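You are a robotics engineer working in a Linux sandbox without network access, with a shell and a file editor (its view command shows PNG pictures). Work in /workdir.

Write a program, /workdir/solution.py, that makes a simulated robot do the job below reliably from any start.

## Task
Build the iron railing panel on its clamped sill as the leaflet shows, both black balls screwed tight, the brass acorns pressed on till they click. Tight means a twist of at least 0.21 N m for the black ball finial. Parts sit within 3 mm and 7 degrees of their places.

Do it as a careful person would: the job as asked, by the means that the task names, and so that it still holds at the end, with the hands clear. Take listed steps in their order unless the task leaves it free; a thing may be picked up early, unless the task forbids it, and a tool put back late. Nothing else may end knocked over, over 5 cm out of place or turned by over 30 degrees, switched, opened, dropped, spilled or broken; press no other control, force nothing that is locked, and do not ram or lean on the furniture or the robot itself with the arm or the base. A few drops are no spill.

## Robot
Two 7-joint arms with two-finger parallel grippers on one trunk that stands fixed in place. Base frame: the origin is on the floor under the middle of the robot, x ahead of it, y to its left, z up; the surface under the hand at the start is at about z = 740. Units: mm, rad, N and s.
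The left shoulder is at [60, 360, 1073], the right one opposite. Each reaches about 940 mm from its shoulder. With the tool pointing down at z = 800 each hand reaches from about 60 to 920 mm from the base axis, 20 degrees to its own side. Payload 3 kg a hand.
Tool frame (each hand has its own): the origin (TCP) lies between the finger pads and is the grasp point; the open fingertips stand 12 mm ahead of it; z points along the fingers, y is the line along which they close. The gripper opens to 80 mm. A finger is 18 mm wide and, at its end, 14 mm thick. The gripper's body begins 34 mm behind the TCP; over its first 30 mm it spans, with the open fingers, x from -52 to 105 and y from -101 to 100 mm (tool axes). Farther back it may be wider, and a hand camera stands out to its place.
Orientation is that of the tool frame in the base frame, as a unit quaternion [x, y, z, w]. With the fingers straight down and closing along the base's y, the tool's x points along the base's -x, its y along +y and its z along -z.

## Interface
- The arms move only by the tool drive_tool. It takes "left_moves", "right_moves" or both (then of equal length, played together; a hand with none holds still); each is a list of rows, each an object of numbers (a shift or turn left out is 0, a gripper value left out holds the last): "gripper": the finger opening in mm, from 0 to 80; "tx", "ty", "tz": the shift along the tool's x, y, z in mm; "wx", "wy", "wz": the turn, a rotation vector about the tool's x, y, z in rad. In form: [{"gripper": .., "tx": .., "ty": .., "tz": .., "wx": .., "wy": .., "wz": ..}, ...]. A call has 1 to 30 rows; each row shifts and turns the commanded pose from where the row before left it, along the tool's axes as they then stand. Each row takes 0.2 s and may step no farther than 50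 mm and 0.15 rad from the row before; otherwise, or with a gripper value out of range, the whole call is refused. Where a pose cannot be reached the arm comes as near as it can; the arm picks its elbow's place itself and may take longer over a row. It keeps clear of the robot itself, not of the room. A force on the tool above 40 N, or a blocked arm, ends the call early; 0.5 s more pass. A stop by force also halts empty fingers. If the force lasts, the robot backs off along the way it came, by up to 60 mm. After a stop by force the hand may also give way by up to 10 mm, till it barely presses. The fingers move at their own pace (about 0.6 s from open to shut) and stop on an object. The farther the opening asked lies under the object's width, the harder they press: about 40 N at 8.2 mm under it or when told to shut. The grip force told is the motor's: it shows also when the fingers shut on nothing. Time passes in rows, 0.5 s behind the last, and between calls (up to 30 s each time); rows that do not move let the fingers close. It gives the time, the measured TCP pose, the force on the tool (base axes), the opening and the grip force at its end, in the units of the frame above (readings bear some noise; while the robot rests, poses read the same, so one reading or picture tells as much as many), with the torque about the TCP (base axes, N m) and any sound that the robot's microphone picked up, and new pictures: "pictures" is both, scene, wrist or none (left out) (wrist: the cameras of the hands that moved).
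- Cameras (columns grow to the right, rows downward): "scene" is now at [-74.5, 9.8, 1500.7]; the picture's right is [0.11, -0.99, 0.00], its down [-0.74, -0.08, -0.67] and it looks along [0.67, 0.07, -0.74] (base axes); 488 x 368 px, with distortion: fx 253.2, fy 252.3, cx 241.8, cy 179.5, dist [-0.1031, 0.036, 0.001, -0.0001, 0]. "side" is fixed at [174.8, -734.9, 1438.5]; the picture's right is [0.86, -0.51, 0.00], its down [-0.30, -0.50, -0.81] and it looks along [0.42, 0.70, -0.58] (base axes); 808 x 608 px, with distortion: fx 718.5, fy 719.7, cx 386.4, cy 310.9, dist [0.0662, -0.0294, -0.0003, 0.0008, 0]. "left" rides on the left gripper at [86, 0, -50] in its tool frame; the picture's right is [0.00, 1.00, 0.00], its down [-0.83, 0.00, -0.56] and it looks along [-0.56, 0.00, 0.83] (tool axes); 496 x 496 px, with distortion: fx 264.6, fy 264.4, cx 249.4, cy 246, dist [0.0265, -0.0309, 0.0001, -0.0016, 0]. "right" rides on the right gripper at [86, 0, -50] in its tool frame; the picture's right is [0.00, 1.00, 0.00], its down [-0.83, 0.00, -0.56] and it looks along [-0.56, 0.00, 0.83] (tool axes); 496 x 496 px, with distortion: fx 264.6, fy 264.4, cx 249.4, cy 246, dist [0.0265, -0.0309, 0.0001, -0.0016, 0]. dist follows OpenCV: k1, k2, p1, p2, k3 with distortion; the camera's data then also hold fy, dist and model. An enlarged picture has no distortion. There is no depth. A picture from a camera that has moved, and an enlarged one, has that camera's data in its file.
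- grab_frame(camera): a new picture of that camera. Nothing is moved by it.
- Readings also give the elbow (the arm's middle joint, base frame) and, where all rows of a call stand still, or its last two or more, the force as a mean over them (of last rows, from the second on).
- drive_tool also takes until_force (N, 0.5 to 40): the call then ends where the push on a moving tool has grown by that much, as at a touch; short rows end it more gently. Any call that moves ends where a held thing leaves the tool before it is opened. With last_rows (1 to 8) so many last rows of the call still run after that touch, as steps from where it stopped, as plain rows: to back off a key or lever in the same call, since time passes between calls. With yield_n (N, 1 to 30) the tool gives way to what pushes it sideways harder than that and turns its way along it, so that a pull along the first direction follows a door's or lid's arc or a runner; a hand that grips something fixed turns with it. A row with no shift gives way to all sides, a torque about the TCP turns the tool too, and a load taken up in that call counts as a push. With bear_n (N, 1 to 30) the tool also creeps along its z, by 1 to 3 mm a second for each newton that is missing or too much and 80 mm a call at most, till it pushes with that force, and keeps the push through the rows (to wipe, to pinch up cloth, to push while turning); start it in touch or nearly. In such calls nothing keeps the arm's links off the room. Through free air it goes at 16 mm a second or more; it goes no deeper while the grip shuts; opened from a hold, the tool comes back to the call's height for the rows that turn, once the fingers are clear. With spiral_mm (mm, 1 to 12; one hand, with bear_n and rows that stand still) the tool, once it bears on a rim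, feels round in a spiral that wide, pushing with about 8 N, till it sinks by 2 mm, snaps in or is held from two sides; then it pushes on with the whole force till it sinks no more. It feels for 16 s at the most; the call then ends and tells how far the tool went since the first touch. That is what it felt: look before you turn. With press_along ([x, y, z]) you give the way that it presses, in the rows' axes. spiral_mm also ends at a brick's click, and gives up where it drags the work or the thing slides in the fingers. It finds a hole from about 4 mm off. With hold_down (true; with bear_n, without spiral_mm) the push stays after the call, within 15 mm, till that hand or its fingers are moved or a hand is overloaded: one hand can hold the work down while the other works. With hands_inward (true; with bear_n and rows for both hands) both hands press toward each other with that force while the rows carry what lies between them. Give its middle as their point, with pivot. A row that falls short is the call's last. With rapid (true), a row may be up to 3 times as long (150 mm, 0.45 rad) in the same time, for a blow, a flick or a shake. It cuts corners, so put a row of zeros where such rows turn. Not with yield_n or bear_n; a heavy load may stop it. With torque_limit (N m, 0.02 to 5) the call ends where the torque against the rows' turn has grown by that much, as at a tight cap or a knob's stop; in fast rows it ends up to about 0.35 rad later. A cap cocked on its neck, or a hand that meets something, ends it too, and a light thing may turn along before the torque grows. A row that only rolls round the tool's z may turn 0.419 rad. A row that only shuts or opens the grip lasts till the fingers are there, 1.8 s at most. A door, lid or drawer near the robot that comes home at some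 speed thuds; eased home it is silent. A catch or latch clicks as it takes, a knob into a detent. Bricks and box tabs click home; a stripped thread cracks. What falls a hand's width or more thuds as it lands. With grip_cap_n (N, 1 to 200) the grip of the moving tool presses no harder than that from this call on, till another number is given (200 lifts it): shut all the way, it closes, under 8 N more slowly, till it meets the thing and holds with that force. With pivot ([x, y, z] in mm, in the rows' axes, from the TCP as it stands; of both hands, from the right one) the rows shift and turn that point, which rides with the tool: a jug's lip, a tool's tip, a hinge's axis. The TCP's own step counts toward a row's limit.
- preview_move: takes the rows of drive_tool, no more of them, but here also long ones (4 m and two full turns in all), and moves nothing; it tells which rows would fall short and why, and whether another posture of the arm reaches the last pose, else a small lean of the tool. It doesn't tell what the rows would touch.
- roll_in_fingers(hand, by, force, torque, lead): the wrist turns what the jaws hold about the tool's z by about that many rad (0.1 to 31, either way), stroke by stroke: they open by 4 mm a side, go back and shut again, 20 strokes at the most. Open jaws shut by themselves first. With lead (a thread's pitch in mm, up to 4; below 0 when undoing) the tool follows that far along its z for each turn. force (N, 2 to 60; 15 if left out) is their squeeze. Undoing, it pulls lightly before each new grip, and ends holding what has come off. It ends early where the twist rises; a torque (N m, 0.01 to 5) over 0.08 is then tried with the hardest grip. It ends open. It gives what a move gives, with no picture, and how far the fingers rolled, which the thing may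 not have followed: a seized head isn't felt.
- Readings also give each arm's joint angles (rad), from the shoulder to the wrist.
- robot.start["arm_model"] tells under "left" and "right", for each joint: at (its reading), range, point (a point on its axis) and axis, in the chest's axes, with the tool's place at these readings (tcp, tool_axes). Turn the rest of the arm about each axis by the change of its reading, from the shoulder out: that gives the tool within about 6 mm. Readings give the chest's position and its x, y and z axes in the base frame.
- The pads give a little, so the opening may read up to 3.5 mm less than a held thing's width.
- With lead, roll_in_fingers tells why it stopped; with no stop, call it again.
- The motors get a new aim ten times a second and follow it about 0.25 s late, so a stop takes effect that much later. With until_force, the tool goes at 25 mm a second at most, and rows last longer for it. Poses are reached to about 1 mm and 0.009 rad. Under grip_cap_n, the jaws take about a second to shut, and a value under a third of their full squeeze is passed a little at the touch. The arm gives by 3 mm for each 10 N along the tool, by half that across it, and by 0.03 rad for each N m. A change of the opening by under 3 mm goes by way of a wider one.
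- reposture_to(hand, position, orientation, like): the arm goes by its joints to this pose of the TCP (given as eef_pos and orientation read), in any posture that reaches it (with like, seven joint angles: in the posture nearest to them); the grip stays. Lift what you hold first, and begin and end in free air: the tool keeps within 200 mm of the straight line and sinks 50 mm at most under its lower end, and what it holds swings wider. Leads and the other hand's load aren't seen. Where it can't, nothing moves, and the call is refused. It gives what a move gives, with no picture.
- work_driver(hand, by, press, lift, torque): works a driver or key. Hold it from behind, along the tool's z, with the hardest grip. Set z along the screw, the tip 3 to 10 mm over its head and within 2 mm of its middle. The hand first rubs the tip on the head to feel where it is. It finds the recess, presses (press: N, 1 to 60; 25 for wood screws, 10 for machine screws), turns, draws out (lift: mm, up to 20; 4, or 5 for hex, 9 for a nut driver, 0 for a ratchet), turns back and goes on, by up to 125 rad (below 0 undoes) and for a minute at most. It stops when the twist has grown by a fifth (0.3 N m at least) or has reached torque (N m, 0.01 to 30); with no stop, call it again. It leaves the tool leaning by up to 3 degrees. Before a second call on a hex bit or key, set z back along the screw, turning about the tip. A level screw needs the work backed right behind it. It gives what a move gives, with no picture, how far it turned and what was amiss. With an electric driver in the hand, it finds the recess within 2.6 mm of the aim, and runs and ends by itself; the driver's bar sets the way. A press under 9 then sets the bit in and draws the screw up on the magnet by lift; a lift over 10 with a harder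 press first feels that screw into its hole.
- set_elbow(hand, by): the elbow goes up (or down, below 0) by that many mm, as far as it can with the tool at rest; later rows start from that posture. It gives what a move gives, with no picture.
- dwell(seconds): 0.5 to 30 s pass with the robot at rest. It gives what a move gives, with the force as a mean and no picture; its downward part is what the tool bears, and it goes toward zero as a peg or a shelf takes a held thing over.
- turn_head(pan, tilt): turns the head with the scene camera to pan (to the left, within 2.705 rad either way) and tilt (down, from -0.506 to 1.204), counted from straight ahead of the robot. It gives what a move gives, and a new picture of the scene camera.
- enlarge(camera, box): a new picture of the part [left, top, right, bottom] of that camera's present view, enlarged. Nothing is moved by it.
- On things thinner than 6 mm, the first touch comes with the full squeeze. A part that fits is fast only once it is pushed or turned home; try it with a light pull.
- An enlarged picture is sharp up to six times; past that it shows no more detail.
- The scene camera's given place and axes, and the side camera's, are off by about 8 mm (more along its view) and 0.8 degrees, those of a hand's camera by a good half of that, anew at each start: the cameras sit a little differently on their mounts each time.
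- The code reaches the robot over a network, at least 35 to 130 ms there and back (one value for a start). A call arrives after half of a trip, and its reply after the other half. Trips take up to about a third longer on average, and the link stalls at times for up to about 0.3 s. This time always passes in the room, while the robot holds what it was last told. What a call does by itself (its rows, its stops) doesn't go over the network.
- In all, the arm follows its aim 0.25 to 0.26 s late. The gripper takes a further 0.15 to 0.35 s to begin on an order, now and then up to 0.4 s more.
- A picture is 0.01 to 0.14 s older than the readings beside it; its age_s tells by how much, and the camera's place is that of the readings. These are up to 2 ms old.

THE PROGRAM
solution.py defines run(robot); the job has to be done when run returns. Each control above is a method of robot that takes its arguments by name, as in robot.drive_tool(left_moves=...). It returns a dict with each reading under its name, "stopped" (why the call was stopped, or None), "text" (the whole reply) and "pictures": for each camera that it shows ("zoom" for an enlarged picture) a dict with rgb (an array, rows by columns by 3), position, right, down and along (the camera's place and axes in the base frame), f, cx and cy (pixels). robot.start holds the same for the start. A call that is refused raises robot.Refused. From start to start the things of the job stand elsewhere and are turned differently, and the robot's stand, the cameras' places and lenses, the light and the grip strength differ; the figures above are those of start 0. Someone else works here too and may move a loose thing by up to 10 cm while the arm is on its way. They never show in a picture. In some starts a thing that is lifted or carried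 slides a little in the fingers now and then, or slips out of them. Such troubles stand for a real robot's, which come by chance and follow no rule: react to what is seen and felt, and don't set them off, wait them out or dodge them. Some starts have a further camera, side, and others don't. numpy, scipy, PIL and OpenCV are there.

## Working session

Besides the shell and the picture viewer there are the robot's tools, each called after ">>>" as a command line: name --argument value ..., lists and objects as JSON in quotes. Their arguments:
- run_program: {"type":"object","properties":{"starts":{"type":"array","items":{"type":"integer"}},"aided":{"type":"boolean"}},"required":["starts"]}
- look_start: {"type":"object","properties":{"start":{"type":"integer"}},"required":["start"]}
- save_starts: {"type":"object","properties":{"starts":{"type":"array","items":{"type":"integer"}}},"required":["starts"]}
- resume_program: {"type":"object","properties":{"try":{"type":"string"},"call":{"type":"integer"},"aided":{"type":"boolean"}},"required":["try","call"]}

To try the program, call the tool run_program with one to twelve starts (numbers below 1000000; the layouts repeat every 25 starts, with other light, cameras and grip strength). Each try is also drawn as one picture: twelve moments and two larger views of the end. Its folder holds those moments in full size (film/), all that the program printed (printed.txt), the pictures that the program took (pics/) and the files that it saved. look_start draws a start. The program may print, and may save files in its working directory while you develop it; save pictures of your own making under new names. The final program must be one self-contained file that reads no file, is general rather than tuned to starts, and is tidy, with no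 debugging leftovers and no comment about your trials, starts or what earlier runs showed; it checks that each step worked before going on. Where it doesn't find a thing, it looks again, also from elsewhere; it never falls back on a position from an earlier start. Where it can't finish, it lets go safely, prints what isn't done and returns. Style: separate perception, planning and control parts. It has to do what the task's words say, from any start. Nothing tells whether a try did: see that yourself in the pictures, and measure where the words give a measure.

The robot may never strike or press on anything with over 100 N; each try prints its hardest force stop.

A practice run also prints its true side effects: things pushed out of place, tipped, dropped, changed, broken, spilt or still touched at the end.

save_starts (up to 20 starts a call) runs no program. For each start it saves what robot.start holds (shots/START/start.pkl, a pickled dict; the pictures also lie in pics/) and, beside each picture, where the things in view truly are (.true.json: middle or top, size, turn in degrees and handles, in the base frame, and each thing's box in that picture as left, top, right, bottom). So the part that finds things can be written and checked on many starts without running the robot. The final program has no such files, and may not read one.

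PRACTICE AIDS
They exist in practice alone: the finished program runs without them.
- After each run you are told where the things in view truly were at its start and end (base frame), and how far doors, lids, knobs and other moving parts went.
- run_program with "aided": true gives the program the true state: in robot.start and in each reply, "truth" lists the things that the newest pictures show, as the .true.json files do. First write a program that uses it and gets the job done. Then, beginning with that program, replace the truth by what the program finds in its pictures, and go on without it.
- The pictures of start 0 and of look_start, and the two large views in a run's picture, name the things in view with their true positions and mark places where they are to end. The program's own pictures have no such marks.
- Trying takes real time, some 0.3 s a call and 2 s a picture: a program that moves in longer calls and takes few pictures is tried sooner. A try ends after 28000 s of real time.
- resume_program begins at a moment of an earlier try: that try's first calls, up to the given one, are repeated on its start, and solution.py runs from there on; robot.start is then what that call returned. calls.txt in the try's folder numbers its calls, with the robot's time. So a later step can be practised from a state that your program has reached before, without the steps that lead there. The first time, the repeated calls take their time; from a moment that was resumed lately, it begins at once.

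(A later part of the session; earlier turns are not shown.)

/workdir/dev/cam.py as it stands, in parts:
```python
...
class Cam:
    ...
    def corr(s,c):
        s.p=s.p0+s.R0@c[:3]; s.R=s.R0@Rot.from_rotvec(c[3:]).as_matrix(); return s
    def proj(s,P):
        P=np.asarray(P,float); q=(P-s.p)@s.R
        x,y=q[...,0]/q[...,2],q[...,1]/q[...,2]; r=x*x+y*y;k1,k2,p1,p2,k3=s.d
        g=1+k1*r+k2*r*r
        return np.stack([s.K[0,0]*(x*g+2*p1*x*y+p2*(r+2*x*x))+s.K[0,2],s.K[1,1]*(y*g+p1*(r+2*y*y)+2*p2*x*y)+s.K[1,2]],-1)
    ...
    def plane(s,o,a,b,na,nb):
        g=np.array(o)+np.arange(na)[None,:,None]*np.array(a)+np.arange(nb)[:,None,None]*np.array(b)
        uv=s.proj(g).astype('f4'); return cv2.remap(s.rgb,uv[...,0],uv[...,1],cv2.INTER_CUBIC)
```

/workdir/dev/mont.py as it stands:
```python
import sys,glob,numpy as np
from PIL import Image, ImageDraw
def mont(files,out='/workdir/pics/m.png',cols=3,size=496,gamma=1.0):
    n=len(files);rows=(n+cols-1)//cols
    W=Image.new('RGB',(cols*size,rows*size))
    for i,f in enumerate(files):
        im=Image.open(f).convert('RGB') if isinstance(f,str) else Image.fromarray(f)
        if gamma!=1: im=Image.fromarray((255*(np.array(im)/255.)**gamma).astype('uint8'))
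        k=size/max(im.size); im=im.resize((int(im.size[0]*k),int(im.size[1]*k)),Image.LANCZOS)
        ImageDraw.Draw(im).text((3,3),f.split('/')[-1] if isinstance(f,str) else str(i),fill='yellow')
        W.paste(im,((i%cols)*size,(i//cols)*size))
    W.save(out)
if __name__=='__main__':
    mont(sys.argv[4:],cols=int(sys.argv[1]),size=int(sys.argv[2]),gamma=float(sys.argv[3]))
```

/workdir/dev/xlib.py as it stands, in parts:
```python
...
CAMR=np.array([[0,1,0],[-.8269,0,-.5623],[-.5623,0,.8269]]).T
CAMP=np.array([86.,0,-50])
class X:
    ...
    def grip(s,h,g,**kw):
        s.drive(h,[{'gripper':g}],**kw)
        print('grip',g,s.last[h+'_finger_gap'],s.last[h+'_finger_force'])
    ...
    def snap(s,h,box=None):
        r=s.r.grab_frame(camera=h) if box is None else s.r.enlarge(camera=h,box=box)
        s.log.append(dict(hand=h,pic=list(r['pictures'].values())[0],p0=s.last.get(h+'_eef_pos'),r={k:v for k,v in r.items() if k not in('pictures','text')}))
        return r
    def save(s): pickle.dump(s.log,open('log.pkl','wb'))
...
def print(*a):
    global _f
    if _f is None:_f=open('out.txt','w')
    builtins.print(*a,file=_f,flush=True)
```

View /workdir/pics/m.png

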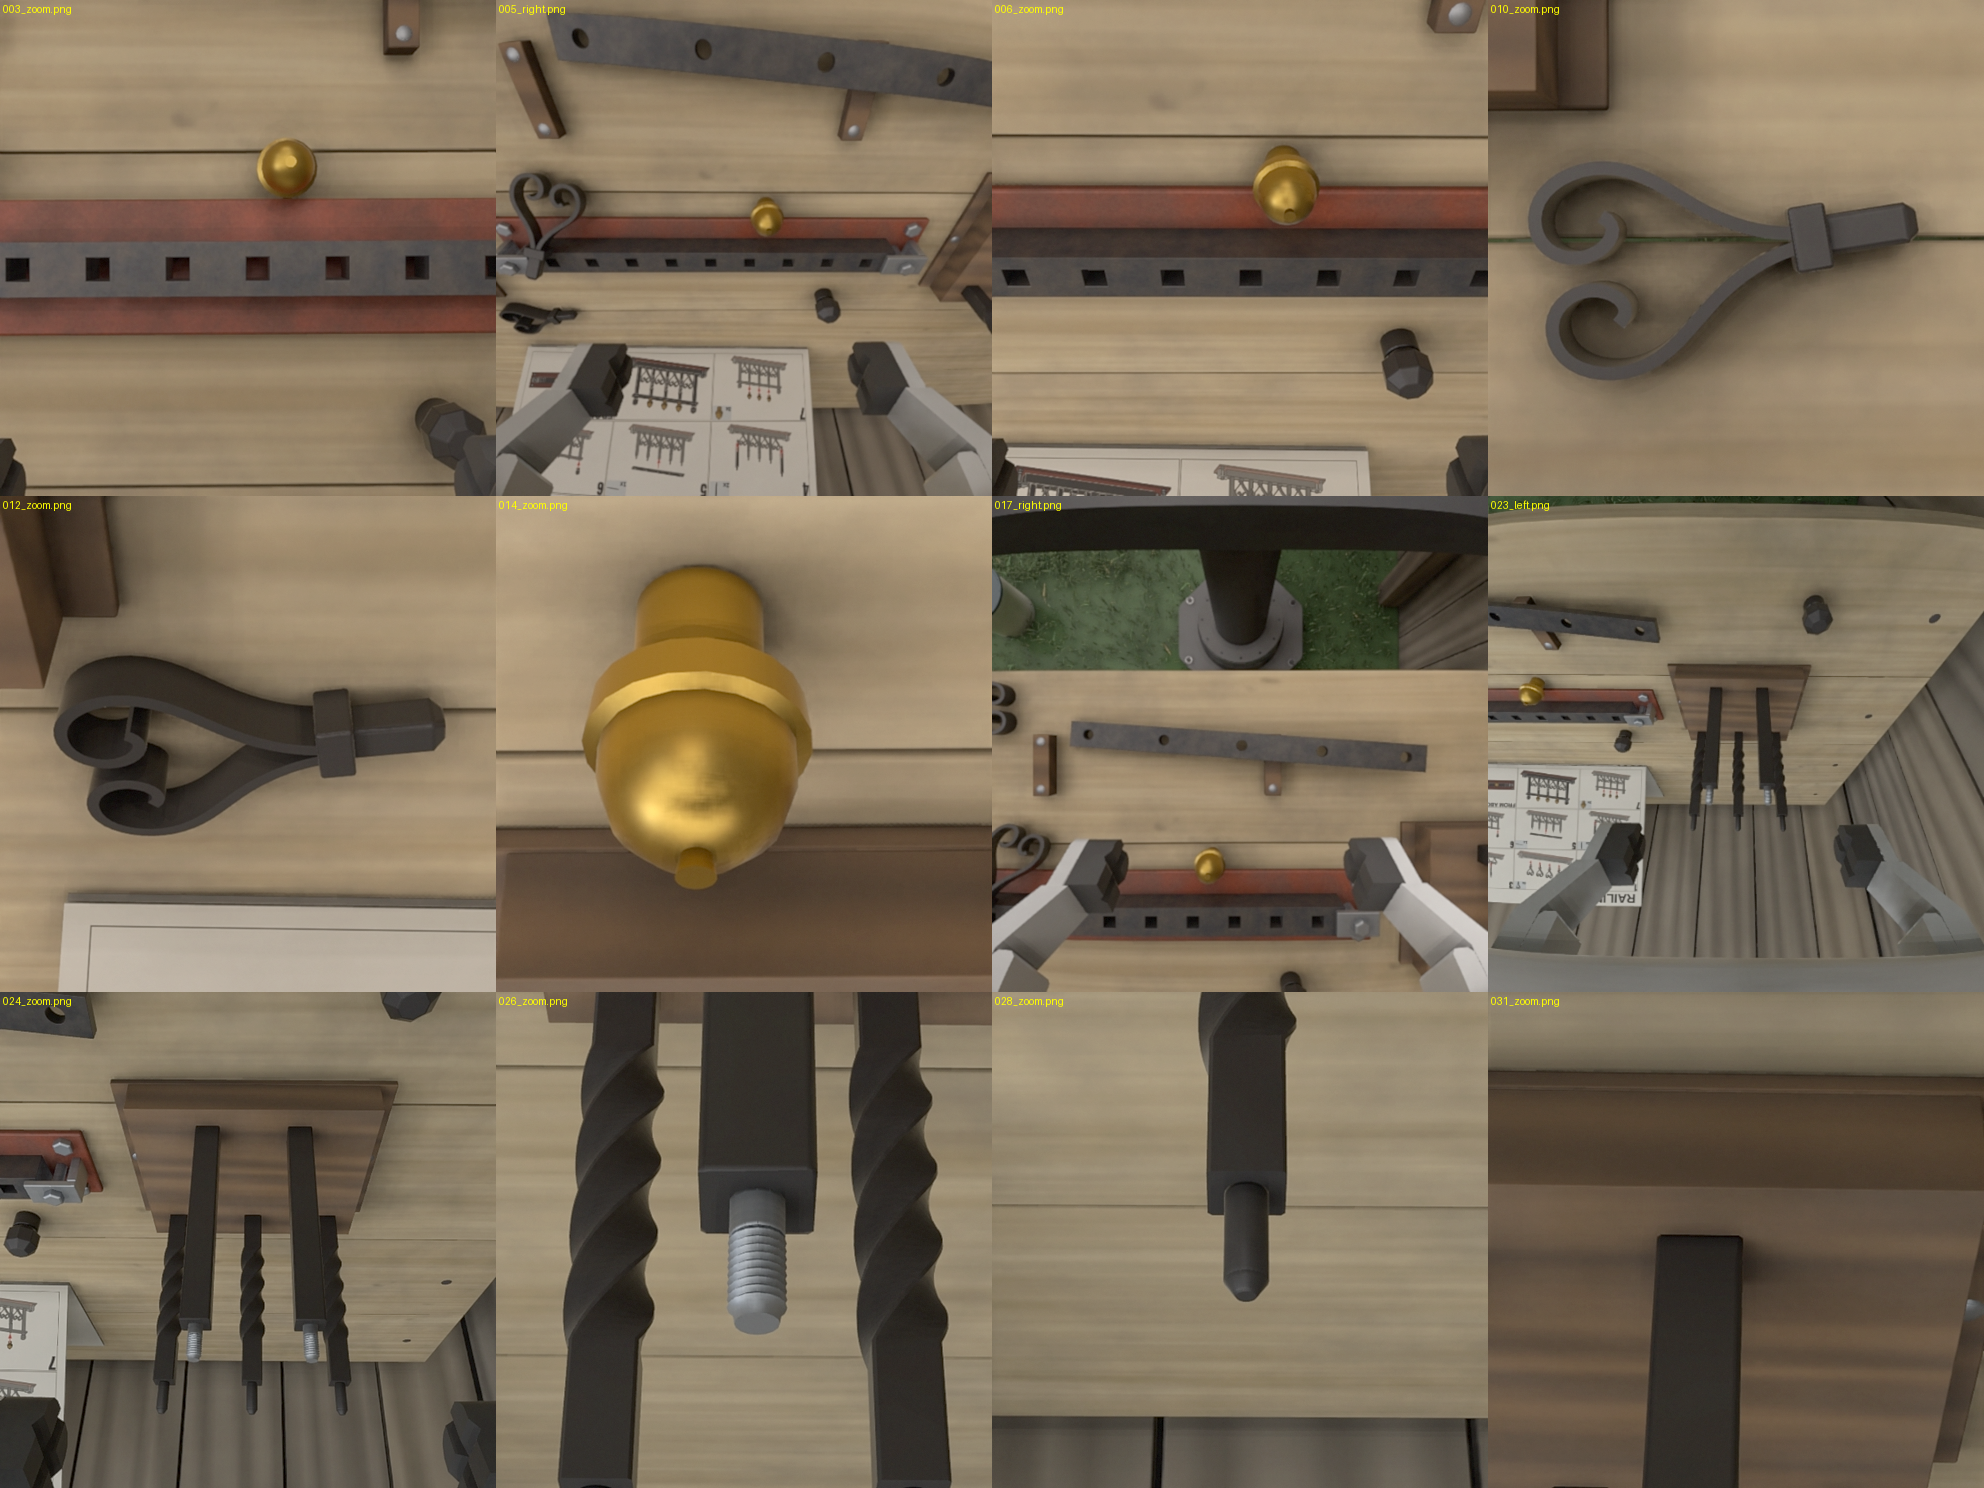

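```bash
cd /workdir; cat runs/005_start4/out.txt | cut -c1-200 | sed -n '14,40p' | grep -v ^{; cd dev; python3 - <<'E'
from cam import *
from mont import mont
np.set_printoptions(precision=2,suppress=True,linewidth=150)
L=pickle.load(open('../runs/005_start4/log.pkl','rb'))
print(L[0]['r'],len(L))
for l in L[:12]:
    h=l['hand'];r=l['r']
    c=Cam(l['pic']); 
    Rt=c.R@np.array([[0,1,0],[-.8269,0,-.5623],[-.5623,0,.8269]])
    print(l['hand'],Rt.T@(c.p-l['p0']),c.p-Rt@[86,0,-50]-l['p0'],c.p)
E
```

```text
move right [549.9 130.  885.4] err [  -0.2 -160.    47. ] [ 0.0888  0.0729 -1.3254] F [0.0, 0.2, -1.0] q [-0.684, 1.723, 1.745, 2.012, -1.56, 1.606, -3.641] t 31.6
move right [608.  130.  878.3] err [ -58.8 -159.    54. ] [-0.2411 -0.3524 -1.3059] F [0.2, 0.2, -0.4] q [-0.682, 1.721, 1.745, 2.011, -1.559, 1.604, -3.648] t 32.5
move right [ 350 -500 1080] err [ 196.6  468.3 -146.2] [ 0.1509  0.1444 -1.3128] F [0.0, 0.4, -0.7] q [-0.691, 1.714, 1.745, 2.026, -1.559, 1.607, -3.641] t 33.3
STOP stopped in row 1 (left hand): the arm was blocked (forearm on something outside); the commanded pose is now the measured one
move left [608.  -45.  928.3] err [-255.   544.4  149.5] [ 0.007  -0.5952  0.0021] F [-0.1, 1.2, 0.1] q [-0.016, -0.784, -0.384, 2.704, -0.293, 1.197, -0.182] t 35.0
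STOP stopped in row 3 (left hand): the arm was blocked; the commanded pose is now the measured one
move left [494.6 -45.  918.3] err [-131.5  504.6  149.1] [0.0038 0.0948 0.0042] F [0.6, -0.1, -0.2] q [0.054, -0.787, -0.344, 2.745, -0.265, 1.157, -0.08] t 37.8
STOP stopped in row 2 (left hand): the arm was blocked (forearm on something outside); the commanded pose is now the measured one
move left [560.6 -40.5 933.8] err [-196.6  497.3  133.2] [-0.1178 -0.2906  0.797 ] F [-0.2, -0.1, 0.0] q [0.058, -0.787, -0.339, 2.747, -0.262, 1.155, -0.075] t 39.8
STOP stopped in row 2 (left hand): the arm was blocked (forearm on something outside); the commanded pose is now the measured one
move left [565.   -5.9 929.3] err [-200.4  461.3  137.7] [-0.081  -0.0873  1.5682] F [-0.6, 0.1, -0.1] q [0.061, -0.785, -0.337, 2.747, -0.26, 1.154, -0.077] t 41.9
STOP stopped in row 2 (left hand): the arm was blocked (forearm on something outside); the commanded pose is now the measured one
move left [569.6 -40.8 933.8] err [-204.3  495.5  132.9] [-0.365  -0.148   2.3658] F [-0.4, 0.0, -0.7] q [0.003, -0.773, -0.279, 2.749, -0.218, 1.143, -0.12] t 44.7
STOP stopped in row 11 (left hand): the force on the tool passed its limit at 40 N (the readings are from after the stop) (hand on the other arm); the commanded pose is now the measured one
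move left [549.1 -61.4 932.4] err [-58.3 173.7  50.1] [-0.0052 -0.0825 -0.2505] F [0.0, 0.6, 0.1] q [0.272, -0.021, 0.211, 2.335, 0.197, 0.859, 0.897] t 48.6
STOP stopped in row 3 (right hand): the force on the tool passed its limit at 50 N (the readings are from after the stop) (hand on the other arm); the commanded pose is now the measured one
move left [558.7 -45.  933.8] err [-48.  136.1  44. ] [-0.0526 -0.1527  0.4529] F [-1.4, 3.0, -0.4] q [0.272, 0.068, 0.222, 2.241, 0.215, 0.874, 0.796] t 50.8
grip 0 0.0 28.0
grip 30 29.8 0.1
grip 80 79.0 0.0
{'stopped': None, 'taken': ''} 35
right [ 84.93   0.14 -50.88] [1.38 0.13 0.14] [ 566.4  -42.9 1018.1]
right [ 85.61   0.44 -51.59] [1.21 0.43 1.1 ] [ 566.4  -43.2 1018.4]
right [ 85.11   0.48 -51.08] [0.77 0.47 1.17] [405.8 -46.6 962. ]
right [ 84.85   0.63 -50.71] [1.06 0.63 0.83] [405.9 -46.3 962.3]
right [ 84.76  -0.4  -51.24] [1.36 0.82 0.82] [ 513.5  -97.8 1006.7]
right [ 84.96  -0.75 -51.32] [1.5  0.46 0.97] [ 513.6  -98.4 1006.7]
right [ 86.09  -1.58 -50.76] [ 1.58 -0.01  0.78] [ 567.3 -162.8  989.4]
right [ 85.72  -1.62 -50.87] [1.61 0.37 0.85] [ 567.1 -162.8  989.4]
right [ 86.91  -1.3  -50.92] [1.33 0.55 1.14] [ 620.8  -95.3 1007.2]
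right [ 87.11  -1.39 -50.59] [1.6  0.41 0.89] [ 620.9  -95.8 1006.8]
right [ 86.57   1.39 -50.39] [1.23 0.79 0.54] [535.2  40.7 999.7]
right [ 86.58   1.29 -50.54] [1.13 0.75 0.68] [534.8  41.1 999.5]
```

```bash
cd /workdir; ls runs/005_start4/film; python3 dev/mont.py 2 700 0.8 runs/005_start4/film/07* runs/005_start4/film/08*
```

```text
00_0s.png
01_5s.png
02_11s.png
03_16s.png
04_22s.png
05_28s.png
06_33s.png
07_39s.png
08_45s.png
09_51s.png
10_57s.png
11_57s.png
```

View /workdir/pics/m.png

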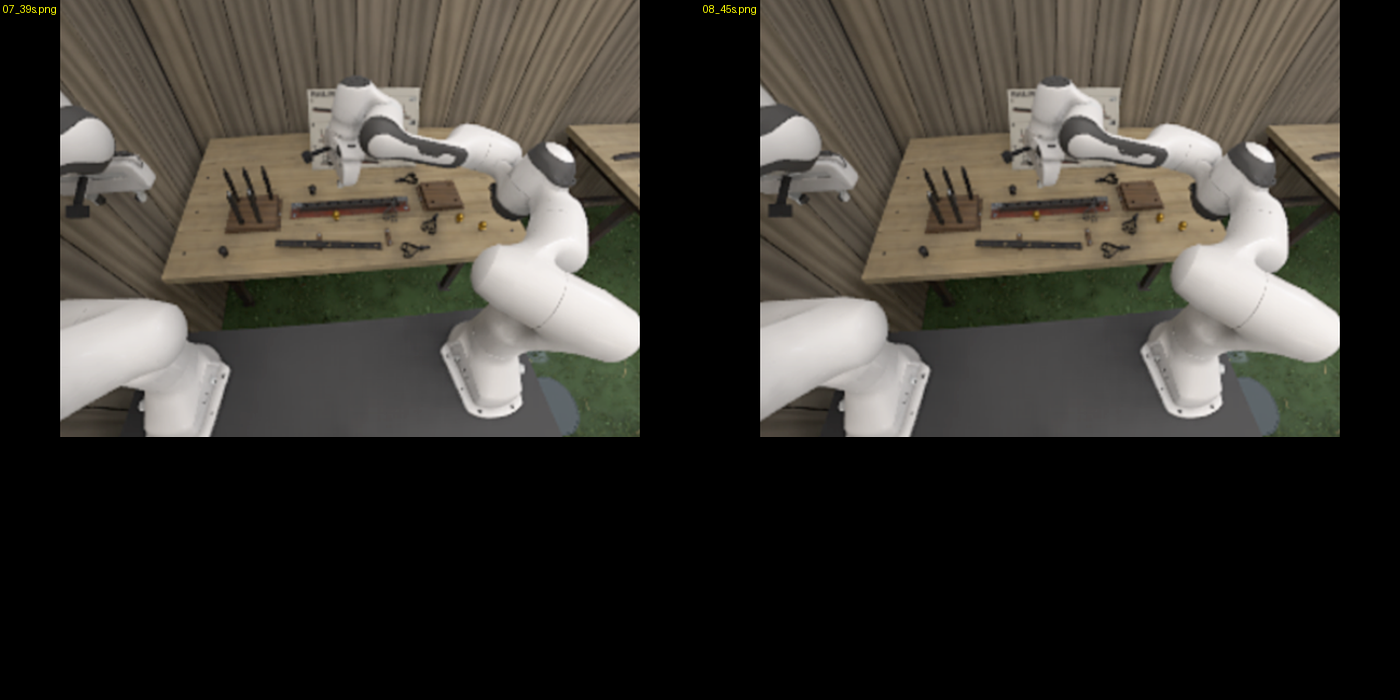

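```bash
cd /workdir/dev; cat > tr.py <<'E'
import json,glob,pickle,numpy as np
def truth(s):
    seen={}
    for f in glob.glob(f'/workdir/shots/{s%25}/pics/*.true.json'):
        for t in json.load(open(f))['things']:
            seen[(t['name'],tuple(t.get('centre',t.get('top'))))]=t
    return list(seen.values())
def sill(s):
    b=np.mean([t['centre'] for t in truth(s) if t['name']=='plain end post'],0)
    return np.array([b[0]+60,b[1]-300])
def start(s): return pickle.load(open(f'/workdir/shots/{s}/start.pkl','rb'))
E
python3 - <<'E'
from cam import *
from tr import *
from mont import mont
ims=[]
for s in (4,12,22):
  for z in (740,0):
    c=Cam(start(s)['pictures']['scene']); o=sill(s)
    im=c.plane([o[0]+800,o[1]+1000,z],[0,-4,0],[-4,0,0],500,400)
    for k in range(-8,9):
        cv2.line(im,(250+25*k,0),(250+25*k,8),(255,255,0),1);cv2.line(im,(0,200+25*k),(8,200+25*k),(255,255,0),1)
    cv2.line(im,(250,0),(250,400),(0,255,255),1);cv2.line(im,(0,200),(500,200),(0,255,255),1)
    ims.append(im)
mont([ims[i] for i in (0,2,4,1,3,5)],cols=3,size=500,gamma=.6)
import collections
rel=collections.defaultdict(list)
for s in range(25):
    o=sill(s)
    for t in truth(s): rel[t['name']].append(np.r_[np.array(t['centre'][:2])-o,t['centre'][:2],t['yaw']])
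for k,v in rel.items(): print(k,len(v),np.min(v,0),np.max(v,0))
print([tuple(sill(s).astype(int).tolist()) for s in range(25)])
print([s for s in range(25) if 'side' not in start(s)['pictures']])
E
```

```text
twisted bar 75 [ 40. 240. 455. 145. -90.] [ 40. 360. 655. 515. -90.]
plain end post 50 [-60. 270. 355. 175. -90.] [-60. 330. 555. 485. -90.]
heart scroll 100 [-215. -556.  222. -610. -179.] [276.  27. 853. 132. 180.]
punched top rail 25 [-169. -121.  298. -116. -105.] [-86.  77. 500. 178. -85.]
black ball finial 50 [-213.   -2.  292.  -26. -177.] [213. 483. 778. 588. 178.]
brass acorn finial 75 [-205. -541.  279. -560. -175.] [262.  34. 777.  93. 172.]
leaflet 20 [ 210. -134.  697. -170. -106.] [322.  50. 937. 105. -77.]
[(615, 105), (565, 5), (515, 5), (565, 105), (565, -45), (415, -45), (565, 55), (565, 5), (565, 55), (465, 5), (515, 55), (565, 55), (615, 105), (565, -45), (615, 55), (515, 5), (615, 55), (465, 105), (565, 155), (565, 5), (565, -45), (515, 105), (465, -95), (565, 55), (515, -45)]
[]
```

View /workdir/pics/m.png

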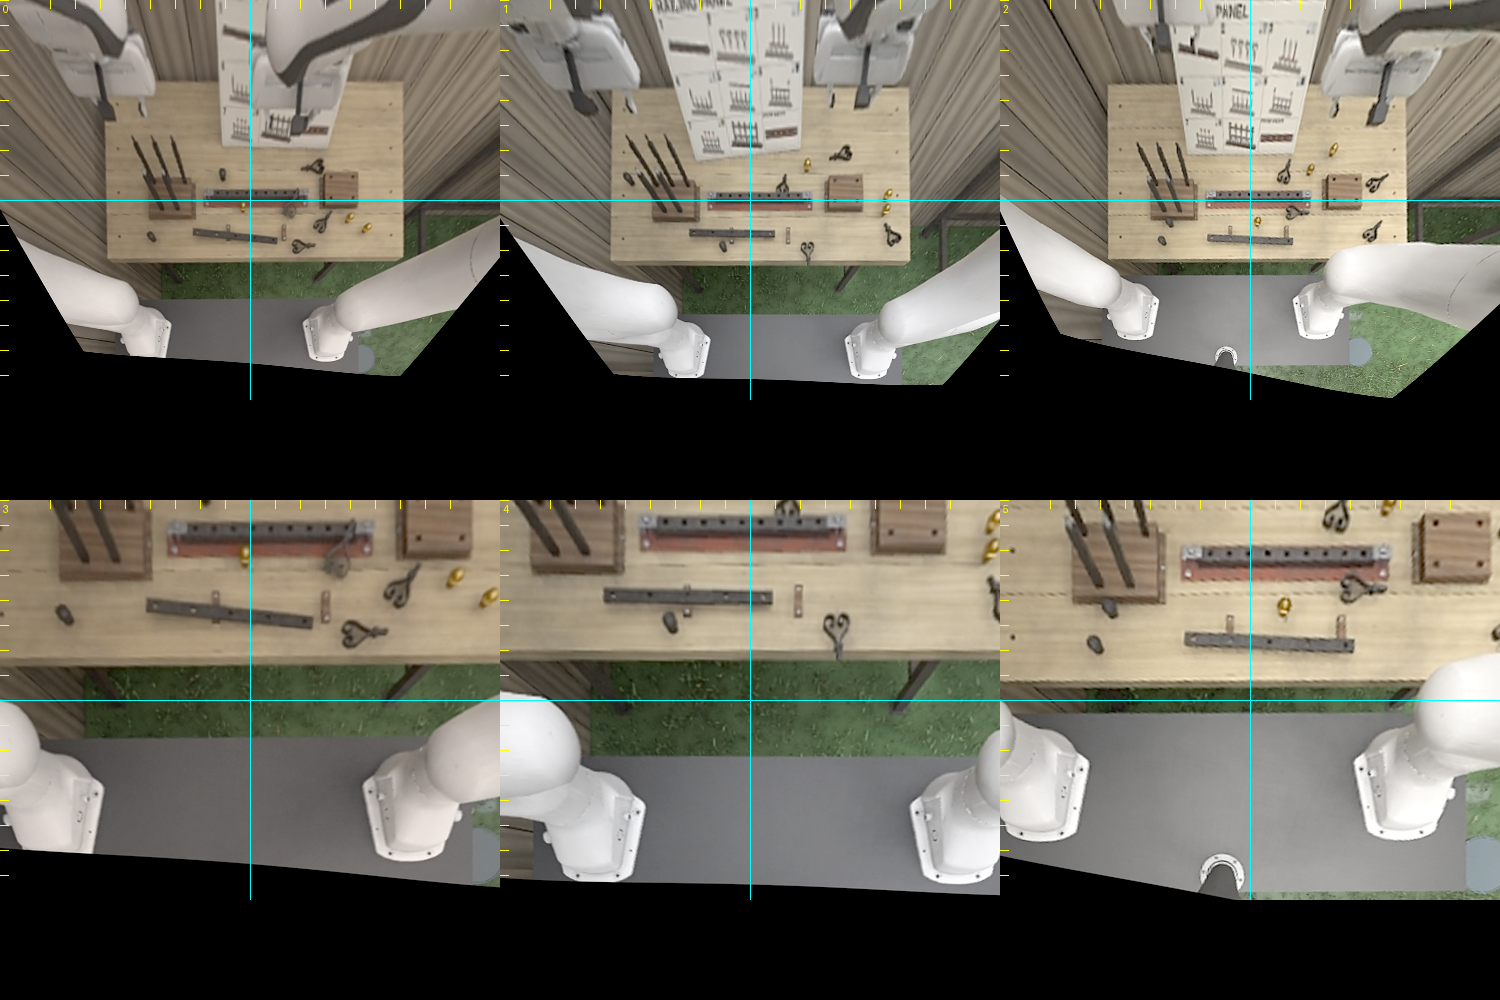

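```bash
cd /workdir/dev; cat > ba.py <<'E'
from cam import *
from scipy.optimize import least_squares
np.set_printoptions(precision=3,suppress=True,linewidth=150)
def holes(c,S,rad=12):
    k=.4;n=int((rad+9)/k);out=[]
    for i in range(9):
        P=np.array([S[0]-np.sin(S[3])*38*(i-4),S[1]+np.cos(S[3])*38*(i-4),S[2]])
        uv=c.proj(P)
        if not (15<uv[0]<480 and 15<uv[1]<480): continue
        im=c.plane(P-[n*k,n*k,0],[k,0,0],[0,k,0],2*n+1,2*n+1).astype('f4')
        g=np.log(im[...,1]+im[...,2]+10)
        m=22;a=np.abs(np.arange(-m,m+1))*k
        T=np.clip((np.maximum(a[:,None],a[None])-5.5)/.8,-.5,.5).astype('f4')
        r=cv2.matchTemplate(g,T,cv2.TM_CCOEFF_NORMED)
        y,x=np.unravel_index(r.argmax(),r.shape)
        if r.max()<.75 or not(0<x<r.shape[1]-1 and 0<y<r.shape[0]-1):continue
        f=lambda a,b,c:.5*(a-c)/(a-2*b+c)
        Q=P+[(x+f(*r[y,x-1:x+2])+m-n)*k,(y+f(*r[y-1:y+2,x])+m-n)*k,0]
        out.append((i,c.proj(Q),r.max()))
    return out
def ba(cams,S):
    v=np.r_[np.zeros(6),S,38.]
    for it in range(3):
        obs=[(c,holes(c.corr(v[:6]),v[6:10],12 if it==0 else 4)) for c in cams]
        def res(v):
            o=[]
            for c,h in obs:
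                c.corr(v[:6])
                for i,uv,_ in h:
                    P=np.array([v[6]-np.sin(v[9])*v[10]*(i-4),v[7]+np.cos(v[9])*v[10]*(i-4),v[8]])
                    o.append((c.proj(P)-uv)*250/c.K[0,0])
            return np.concatenate(o)
        r=least_squares(res,v,loss='soft_l1',f_scale=.3,x_scale=[1,1,1,.004,.004,.004,1,1,1,.004,.2]);v=r.x
        print([len(h) for c,h in obs],np.std(r.fun),v)
    print(np.sqrt(np.diag(np.linalg.inv(r.jac.T@r.jac)))*np.std(r.fun))
    k=0
    for c,h in obs:
        print(r.fun[k:k+2*len(h)].reshape(-1,2).mean(0),end=' ');k+=2*len(h)
    return v
if __name__=='__main__':
    L=pickle.load(open('../runs/005_start4/log.pkl','rb'))
    v=ba([Cam(l['pic']) for l in L[:14]],[565,-45,768,0])
    np.save('cal4.npy',v)
E
python3 ba.py
```

```text
[8, 7, 8, 7, 8, 8, 8, 7, 8, 8, 8, 8, 8, 8] 0.3531047007727172 [  2.086  -1.833  11.034   0.002   0.004  -0.    566.253 -42.081 768.926   0.001  36.41 ]
[4, 5, 5, 5, 4, 5, 4, 5, 5, 5, 5, 5, 5, 5] 0.2992666765993989 [  2.951  -1.818   9.127   0.002   0.      0.003 566.288 -42.012 768.905  -0.004  36.723]
[6, 5, 6, 6, 6, 5, 6, 6, 7, 7, 5, 5, 5, 6] 0.3246976620330289 [  2.07   -1.794  10.316   0.002   0.004  -0.004 566.235 -42.046 768.911   0.004  36.566]
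[0.999 0.715 4.67  0.003 0.004 0.007 0.07  0.107 0.287 0.008 0.718]
[0.629 0.491] [-0.302 -0.087] [0.425 0.361] [-0.276 -0.144] [-0.488 -0.503] [-0.037 -0.3  ] [0.36  0.465] [ 0.199 -0.191] [-0.309 -0.208] [0.02  0.195] [0.143 0.143] [-0.159  0.007] [0.129 0.034] [-0.061 -0.152] 
```

```bash
cd /workdir/dev; sed -i 's/\*38\*/*37.5*/g; s/S,38\.\]/S,37.5]/; s/return np.concatenate(o)/return np.concatenate(o+[[(v[10]-37.5)*100]])/' ba.py; python3 ba.py; python3 - <<'E'
from ba import *
L=pickle.load(open('../runs/005_start4/log.pkl','rb'))
for sel in (L[0:14:2],L[1:14:2]):
    v=ba([Cam(l['pic']) for l in sel],[565,-45,768,0]);print()
print([l['pic']['age_s'] for l in L[:14]])
for l in L[12:19]: print(Cam(l['pic']).p,l['p0'])
E
```

```text
[8, 7, 8, 7, 8, 8, 8, 7, 8, 8, 8, 8, 8, 8] 0.3613305361521871 [  1.682  -1.961   3.974   0.002   0.006  -0.001 566.301 -41.939 768.892   0.002  37.5  ]
[8, 7, 8, 7, 8, 8, 8, 7, 8, 8, 8, 8, 8, 8] 0.3702965263656616 [  1.65   -2.      3.967   0.002   0.006  -0.002 566.304 -41.931 768.89    0.002  37.5  ]
[8, 7, 8, 7, 8, 8, 8, 7, 8, 8, 8, 8, 8, 8] 0.37012443509248594 [  1.651  -1.999   3.969   0.002   0.006  -0.002 566.305 -41.932 768.889   0.002  37.5  ]
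[0.701 0.451 0.301 0.002 0.003 0.006 0.058 0.054 0.288 0.006 0.004]
[0.786 0.504] [-0.166 -0.055] [0.528 0.337] [-0.204 -0.188] [-0.511 -0.639] [-0.01 -0.39] [0.316 0.487] [ 0.115 -0.212] [-0.328 -0.176] [0.011 0.153] [0.142 0.189] [-0.132 -0.132] [0.086 0.068] [-0.078 -0.292] [8, 8, 8, 8, 8, 8, 8] 0.4235557420017131 [  1.217  -2.102   3.92    0.      0.008  -0.001 566.16  -42.083 768.861   0.002  37.5  ]
[8, 8, 8, 8, 8, 8, 8] 0.4254833913260637 [  1.18   -2.109   3.911   0.      0.008  -0.001 566.16  -42.079 768.859   0.002  37.5  ]
[8, 8, 8, 8, 8, 8, 8] 0.42539265368378654 [  1.181  -2.109   3.912   0.      0.008  -0.001 566.16  -42.079 768.859   0.002  37.5  ]
[0.903 0.705 0.402 0.003 0.004 0.006 0.098 0.08  0.374 0.007 0.004]
[0.524 0.209] [0.256 0.055] [-0.609 -1.051] [0.444 0.156] [-0.189 -0.31 ] [-0.084  0.116] [-0.143 -0.005] 
[7, 7, 8, 7, 8, 8, 8] 0.1852394189402712 [  1.899  -1.725   3.683   0.003   0.005  -0.002 566.418 -41.895 769.132   0.002  37.5  ]
[7, 7, 8, 7, 8, 8, 8] 0.204710775569808 [  1.852  -1.779   3.689   0.002   0.005  -0.002 566.419 -41.887 769.121   0.003  37.5  ]
[7, 7, 8, 7, 8, 8, 8] 0.20463035260245924 [  1.852  -1.778   3.688   0.002   0.005  -0.002 566.419 -41.888 769.121   0.003  37.5  ]
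[0.447 0.295 0.184 0.001 0.002 0.004 0.038 0.035 0.166 0.004 0.002]
[-0.047  0.05 ] [-0.074  0.045] [ 0.016 -0.176] [ 0.033 -0.04 ] [-0.06   0.149] [ 0.043 -0.045] [ 0.097 -0.205] 
[0.108, 0.134, 0.106, 0.112, 0.127, 0.123, 0.129, 0.111, 0.116, 0.132, 0.119, 0.115, 0.107, 0.113]
[533.8  41.1 999.5] [551.6, -31.4, 932.5]
[533.8  41.1 999.5] [551.6, -31.3, 932.6]
[ 533.5   41.  1000.4] [551.6, -31.2, 933.2]
[ 533.5   41.  1000.4] [551.5, -31.2, 933.2]
[ 532.4   41.2 1000.3] [550.4, -31.2, 933.2]
[531.7  42.3 999.4] [549.7, -30.0, 932.4]
[530.3  43.2 999.3] [549.2, -29.0, 932.3]
```

```bash
cd /workdir/dev; python3 - <<'E'
from ba import *
from PIL import Image
L=pickle.load(open('../runs/004_start4/log.pkl','rb'))
L5=pickle.load(open('../runs/005_start4/log.pkl','rb'))
cal=np.array([1.852,-1.778,3.688,.002,.005,-.002])
def grid(im,k,step,ox,oy,gam=.65):
    im=(255*(im/255.)**gam).astype('uint8').copy();H,W=im.shape[:2]
    o=im.copy()
    for a in range(-60,60):
        x=int(round(ox+a*step/k));y=int(round(oy+a*step/k));col=(0,255,255) if a%2==0 else (0,120,255)
        if a==0: col=(255,0,255)
        cv2.line(o,(x,0),(x,H),col,1);cv2.line(o,(0,y),(W,y),col,1)
    return cv2.addWeighted(im,.7,o,.3,0)
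c=Cam(L[5]['pic']).corr(cal)
a=np.radians(9);u=np.array([-np.sin(a),np.cos(a),0])*-1;w=np.array([np.cos(a),np.sin(a),0])
k=.1;O=np.array([683+1.4,-308+.5,755.])
A=grid(c.plane(O-u*k*500-w*k*300,u*k,w*k,1000,600),k,5,500,300)
c=Cam(L5[1]['pic']).corr(cal);k=.25;O=np.array([566.4,-41.9,769.1])
B=grid(c.plane(O+[-k*200,-k*500,0],[0,k,0],[k,0,0],1000,400),k,5,500,200)
c=Cam(L5[0]['pic']).corr(cal);k=.5;O=np.array([566.4,-41.9,747])
C=grid(c.plane(O+[-k*100,-k*500,0],[0,k,0],[k,0,0],1000,200),k,10,500,100)
Image.fromarray(np.vstack([A,B,C])).save('../pics/m.png')
E
```

```text
(no output)
```

View /workdir/pics/m.png

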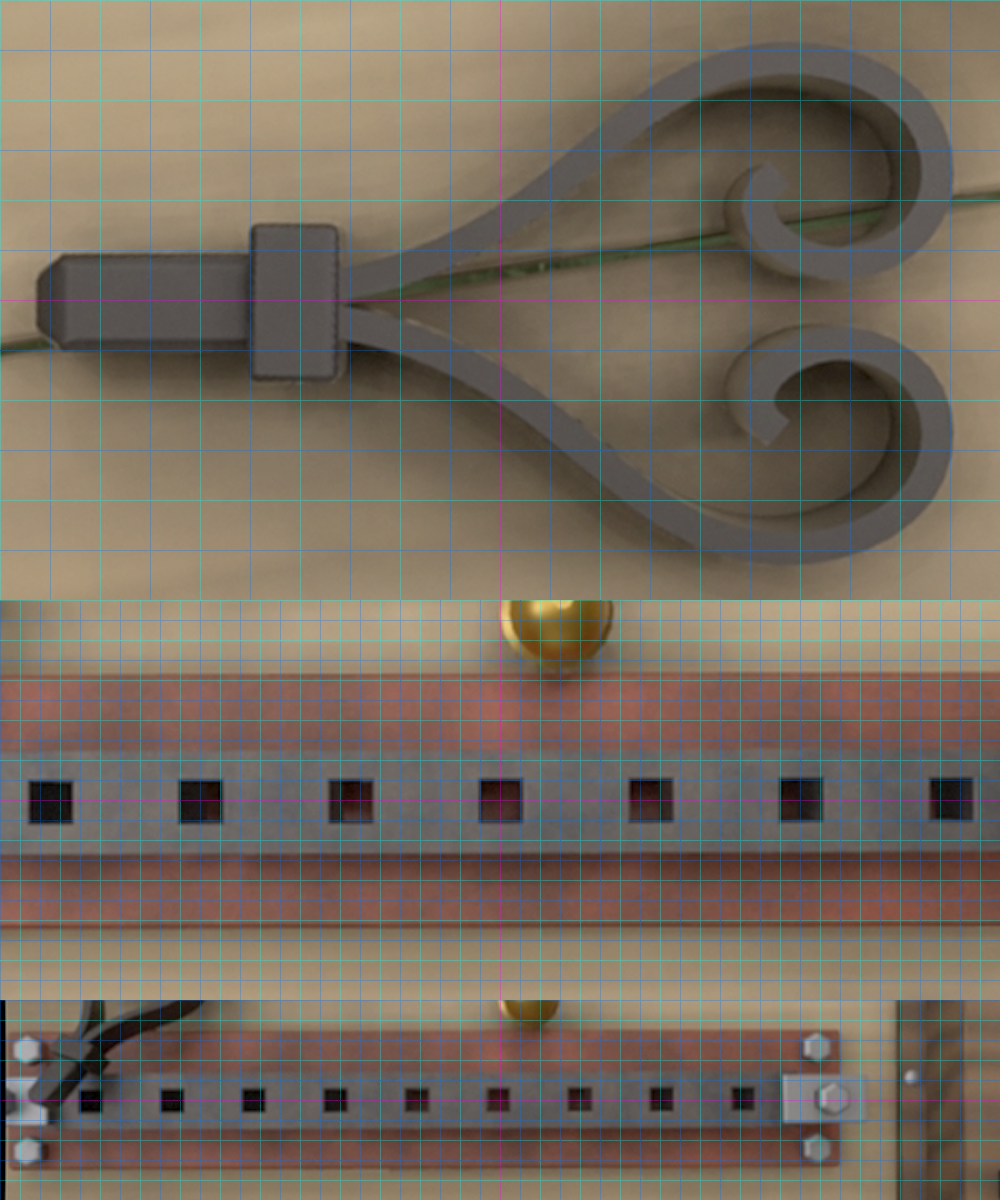

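```bash
mkdir -p /workdir/src && cd /workdir/src && cat > 10_geometry.py <<'E'
# ======================================================================
# Geometry
# ======================================================================

EX, EY, EZ = np.eye(3)


def unit(v):
    v = np.asarray(v, float)
    return v / max(np.linalg.norm(v), 1e-9)


def rotation(vector):
    return Rotation.from_rotvec(np.array(vector, float)).as_matrix()


def turn_vector(matrix):
    return Rotation.from_matrix(np.array(matrix)).as_rotvec()


def pose(position=(0, 0, 0), axes=None):
    """A rigid pose as a 4 x 4 matrix."""
    out = np.eye(4)
    out[:3, 3] = position
    if axes is not None:
        out[:3, :3] = axes
    return out


def turned(vector):
    return pose(axes=rotation(vector))


def axes_from(z, y):
    """Right-handed axes with this z, and y as near to the given one as can be."""
    z = unit(z)
    x = unit(np.cross(y, z))
    return np.column_stack([x, np.cross(z, x), z])


def inverse(frame):
    return pose(-frame[:3, :3].T @ frame[:3, 3], frame[:3, :3].T)


def apply(frame, points):
    return np.asarray(points, float) @ frame[:3, :3].T + frame[:3, 3]


def shifted(frame, shift):
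    """The pose moved along the base axes."""
    return pose(frame[:3, 3] + shift, frame[:3, :3])


def nudged(frame, step):
    """The pose after a small step (shift, turn) along its own axes."""
    return frame @ pose(step[:3], rotation(step[3:]))


def between(a, b, share):
    turn = turn_vector(a[:3, :3].T @ b[:3, :3])
    return pose(a[:3, 3] + share * (b[:3, 3] - a[:3, 3]), a[:3, :3] @ rotation(share * turn))


def apart(a, b):
    """Distance (mm) and angle (rad) between two poses."""
    return (float(np.linalg.norm(a[:3, 3] - b[:3, 3])),
            float(np.linalg.norm(turn_vector(a[:3, :3].T @ b[:3, :3]))))


def angle_between(a, b):
    return float(np.arccos(np.clip(unit(a) @ unit(b), -1, 1)))


def tool_down(heading):
    """Axes of a tool that points down; at heading 0 its camera looks ahead."""
    return rotation(EZ * heading) @ np.diag([-1.0, 1.0, -1.0])


class Boxes:
    """A set of rounded boxes: centres, axes, half sizes and rounding radii."""

    def __init__(self, centre, axes, half, radius):
        self.centre, self.axes, self.half, self.radius = centre, axes, half, radius

    @classmethod
    def spanning(cls, spans):
        """From rows (x0, x1, y0, y1, z0, z1) or the same with a radius."""
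        rows = np.array([tuple(s) + (0.0,) * (7 - len(s)) for s in spans], float).reshape(-1, 7)
        low, high = rows[:, 0:6:2], rows[:, 1:6:2]
        return cls((low + high) / 2, np.tile(np.eye(3), (len(rows), 1, 1)), np.abs(high - low) / 2, rows[:, 6])

    @classmethod
    def capsule(cls, a, b, radius):
        a, b = np.asarray(a, float), np.asarray(b, float)
        along = unit(b - a)
        axes = axes_from(along, np.eye(3)[np.argmin(np.abs(along))])
        half = np.array([[0, 0, np.linalg.norm(b - a) / 2]])
        return cls(((a + b) / 2)[None], axes[None], half, np.array([float(radius)]))

    @classmethod
    def joined(cls, sets):
        sets = list(sets) or [cls.spanning([])]
        return cls(*(np.concatenate([getattr(s, key) for s in sets]) for key in ("centre", "axes", "half", "radius")))

    def __len__(self):
        return len(self.radius)

    def placed(self, frames):
        """The set under one pose, or under each of many in turn."""
        frames = np.asarray(frames).reshape(-1, 4, 4)
        turn = frames[:, :3, :3]
        centre = np.einsum("nij,kj->nki", turn, self.centre) + frames[:, None, :3, 3]
        return Boxes(centre.reshape(-1, 3), (turn[:, None] @ self.axes[None]).reshape(-1, 3, 3),
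                     np.tile(self.half, (len(frames), 1)), np.tile(self.radius, len(frames)))

    def grown(self, margin):
        return Boxes(self.centre, self.axes, self.half, self.radius + margin)

    def corners(self):
        signs = np.array(list(itertools.product((-1, 1), repeat=3)))
        local = signs[None] * (self.half + self.radius[:, None])[:, None]
        return self.centre[:, None] + np.einsum("nij,nkj->nki", self.axes, local)

    def gaps(self, other, most=80.0):
        """For each box a lower bound of its distance to the other set, told up to `most`."""
        out = np.full(len(self), most)
        if not len(self) or not len(other):
            return out
        local = np.einsum("nmi,mij->nmj", self.centre[:, None] - other.centre[None], other.axes)
        outside = local - np.clip(local, -other.half, other.half)
        reach = np.linalg.norm(self.half, axis=1) + self.radius
        i, j = np.nonzero(np.linalg.norm(outside, axis=2) - reach[:, None] - other.radius < most)
        if not len(i):
            return out
        mine, theirs = self.axes[i].transpose(0, 2, 1), other.axes[j].transpose(0, 2, 1)
        offset = self.centre[i] - other.centre[j]
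        line = offset
        for _ in range(2):
            near = np.einsum("pk,pki->pi", np.clip(np.einsum("pi,pki->pk", line, theirs),
                                                   -other.half[j], other.half[j]), theirs)
            line = offset + np.einsum("pk,pki->pi", np.clip(np.einsum("pi,pki->pk", near - offset, mine),
                                                            -self.half[i], self.half[i]), mine)
        crossed = np.cross(mine[:, :, None], theirs[:, None]).reshape(-1, 9, 3)
        ways = np.concatenate([mine, theirs, crossed, (line - near)[:, None]], axis=1)
        length = np.linalg.norm(ways, axis=2)
        ways = ways / np.maximum(length, 1e-9)[..., None]
        gap = (np.abs(ways @ offset[..., None]) - np.abs(ways @ self.axes[i]) @ self.half[i][..., None]
               - np.abs(ways @ other.axes[j]) @ other.half[j][..., None])[..., 0]
        gap = np.where(length > 1e-3, gap, -np.inf).max(axis=1) - self.radius[i] - other.radius[j]
        np.minimum.at(out, i, gap)
        return out
E
cat > 00_head.py <<'E'
"""Builds the iron railing panel on its clamped sill.

The file has five parts: geometry, the kit's drawings, perception, planning and
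control, followed by the job itself. Units are mm, rad and N.
"""

import itertools
from dataclasses import dataclass, field

import cv2
import numpy as np
from scipy.optimize import least_squares
from scipy.spatial.transform import Rotation
E
cat > 40_kinematics.py <<'E'
# ======================================================================
# Planning: the arms' kinematics
# ======================================================================

EASY_POSTURE = np.array([0.2, 0.0, 0.0, 2.2, 0.0, 1.0, -0.5])
POSTURE_WEIGHT = np.array([0.6, 0.6, 1.0, 0.2, 0.6, 0.2, 0.1])
JOINT_MARGIN = 0.1


class Chain:
    """One arm's joints and link volumes, from the model that the robot gives."""

    def __init__(self, model, chest):
        self.rest = np.array(model["at"], float)
        self.low, self.high = np.array(model["range"], float).T
        self.points = apply(chest, model["point"])
        self.axes = np.array([chest[:3, :3] @ unit(a) for a in model["axis"]])
        tool_axes = np.array(model["tool_axes"], float)
        self.tool = chest @ pose(model["tcp"], axes_from(tool_axes[2], tool_axes[1]))
        self.skew = np.array([np.cross(np.eye(3), a) for a in self.axes])
        self.links = self._link_volumes()

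    def _link_volumes(self):
        shoulder, _, upper, elbow, wrist, _, hub = self.points
        hinge, side = self.axes[3], self.axes[5]
        forward = unit(self.axes[4] * np.sign(self.axes[4] @ (wrist - elbow)))
        root = wrist + forward * ((elbow - wrist) @ forward)
        back = -self.tool[:3, 2]
        axle = self.tool[:3, 3] + back * ((wrist - self.tool[:3, 3]) @ back)
        return [(1, Boxes.capsule(shoulder + 0.4 * (upper - shoulder), upper, 66)),
                (2, Boxes.capsule(elbow - 55 * hinge, elbow + 55 * hinge, 62)),
                (3, Boxes.capsule(root + 30 * forward, wrist - 200 * forward, 66)),
                (4, Boxes.capsule(wrist - 190 * forward + 55 * side, wrist + 85 * side, 48)),
                (4, Boxes.capsule(wrist - 5 * side, wrist + 70 * side, 52)),
                (5, Boxes.capsule(axle + 40 * back, axle - 55 * back, 52))]

    def frames(self, joints):
        """The motion of each link from the model's posture, for rows of joint angles."""
        change = np.atleast_2d(joints) - self.rest
        turn = (np.eye(3) + np.sin(change)[..., None, None] * self.skew
                + (1 - np.cos(change))[..., None, None] * (self.skew @ self.skew))
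        out = np.zeros(change.shape + (4, 4))
        out[..., :3, :3] = turn
        out[..., :3, 3] = self.points - (turn @ self.points[..., None])[..., 0]
        out[..., 3, 3] = 1
        for k in range(1, 7):
            out[:, k] = out[:, k - 1] @ out[:, k]
        return out

    def tools(self, joints):
        return self.frames(joints)[:, 6] @ self.tool

    def solve(self, goal, seeds, rounds=40, ease=0.0):
        """Joint angles near the seeds that reach the goal, and which of them do."""
        joints = np.array(np.atleast_2d(seeds), float)
        low, high = self.low + JOINT_MARGIN, self.high - JOINT_MARGIN
        for count in range(rounds + 1):
            frames = self.frames(joints)
            tools = frames[:, 6] @ self.tool
            miss = np.hstack([(goal[..., :3, 3] - tools[:, :3, 3]) / 300,
                              turn_vector(goal[..., :3, :3] @ tools[:, :3, :3].transpose(0, 2, 1))])
            error = np.linalg.norm(miss, axis=1)
            if count == rounds or (not ease and error.max() < 1e-3):
                break
            axes = (frames[..., :3, :3] @ self.axes[..., None])[..., 0]
            points = (frames[..., :3, :3] @ self.points[..., None])[..., 0] + frames[..., :3, 3]
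            jacobian = np.concatenate([np.cross(axes, tools[:, None, :3, 3] - points) / 300, axes], axis=2)
            square = jacobian.transpose(0, 2, 1) @ jacobian + 2e-3 * np.eye(6)
            drift = np.zeros_like(joints)
            if count < rounds - 10:
                drift = ease * POSTURE_WEIGHT * (EASY_POSTURE - joints)
            wanted = miss[..., None] - jacobian.transpose(0, 2, 1) @ drift[..., None]
            step = drift + (jacobian @ np.linalg.solve(square, wanted))[..., 0]
            step *= np.minimum(1, 0.5 / np.maximum(np.abs(step).max(axis=1, keepdims=True), 1e-9))
            joints = np.clip(joints + step, low, high)
        return joints, error < 5e-3

    def strain(self, joints):
        """How awkward each posture is."""
        room = np.minimum(joints - self.low, self.high - joints)
        return ((POSTURE_WEIGHT * (joints - EASY_POSTURE) ** 2).sum(axis=-1)
                + 30 * (np.maximum(0, 0.4 - room) ** 2).sum(axis=-1))
E
cd ../dev; cat > e3.py <<'E'
def run(robot):
    x=X(robot)
    st=robot.start
    chest=pose(st['chest position'],np.array(st['chest axes']).T)
    ch={h:Chain(st['arm_model'][h],chest) for h in ('left','right')}
    rng=np.random.default_rng(0)
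    def go(h,T):
        c=ch[h];q0=np.array(x.last[h+'_joint angles'])
        seeds=np.vstack([q0,EASY_POSTURE+rng.normal(size=(30,7))*[.5,.4,.5,.3,.8,.4,1.5]])
        q,ok=c.solve(T,seeds,ease=.2)
        q=q[ok]; q=q[np.argmin(c.strain(q)+.1*((q-q0)**2).sum(1))]
        t=x.last['time_s']
        try: x.last=robot.reposture_to(hand=h,position=T[:3,3].tolist(),orientation=Rot.from_matrix(T[:3,:3]).as_quat().tolist(),like=q.tolist())
        except robot.Refused as e: print('refused',e);return
        rep(h,T,'go dq %.2f dt %.1f'%(np.abs(q-q0).max(),x.last['time_s']-t),q)
    def rep(h,T,s,q=0):
        p,R=x.pose(h)
        print(s,np.round(p-T[:3,3],1),np.round(turn_vector(R@T[:3,:3].T),3),np.round(np.array(x.last[h+'_joint angles'])-q,2),x.last['stopped'])
    TL=pose([450,120,980],tool_down(0)); go('left',TL)
    for i in range(3):
        x.last=robot.dwell(seconds=.5); rep('left',TL,'dwell')
    for i in range(2):
        x.last=robot.drive_tool(left_moves=[{}]); rep('left',TL,'zero')
    for i in range(3):
        x.last=robot.drive_tool(left_moves=[{'tz':30},{'tz':30}]); rep('left',shifted(TL,[0,0,-60]),'down')
        x.last=robot.drive_tool(left_moves=[{'tz':-30},{'tz':-30}]); rep('left',TL,'up')
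    x.last=robot.dwell(seconds=1); rep('left',TL,'dwell')
    def camto(h,target,eye,dn):
        z=unit(np.array(target)-eye); Rc=axes_from(z,dn); R=Rc@CAMR.T
        go(h,pose(np.array(eye)-R@CAMP,R)); x.last=robot.dwell(seconds=1)
    camto('right',[440,120,1040],[440,-200,1040],[0,0,1]); x.snap('right'); print(x.pose('left'))
    x.snap('right',[124,124,372,372])
    go('left',pose([450,120,980],tool_down(np.pi/2)));x.last=robot.dwell(seconds=1);x.snap('right',[100,100,396,396]);print(x.pose('left'))
    x.grip('left',20);x.snap('right',[100,100,396,396])
    go('left',pose([450,120,980],tool_down(-np.pi/2)));x.last=robot.dwell(seconds=1);x.snap('right',[100,100,396,396]);print(x.pose('left'))
    x.snap('left'); x.grip('left',0); x.snap('left')
    x.save()
E
cat ../src/00* ../src/10* ../src/40* xlib.py e3.py > ../solution.py
```

```text
(no output)
```

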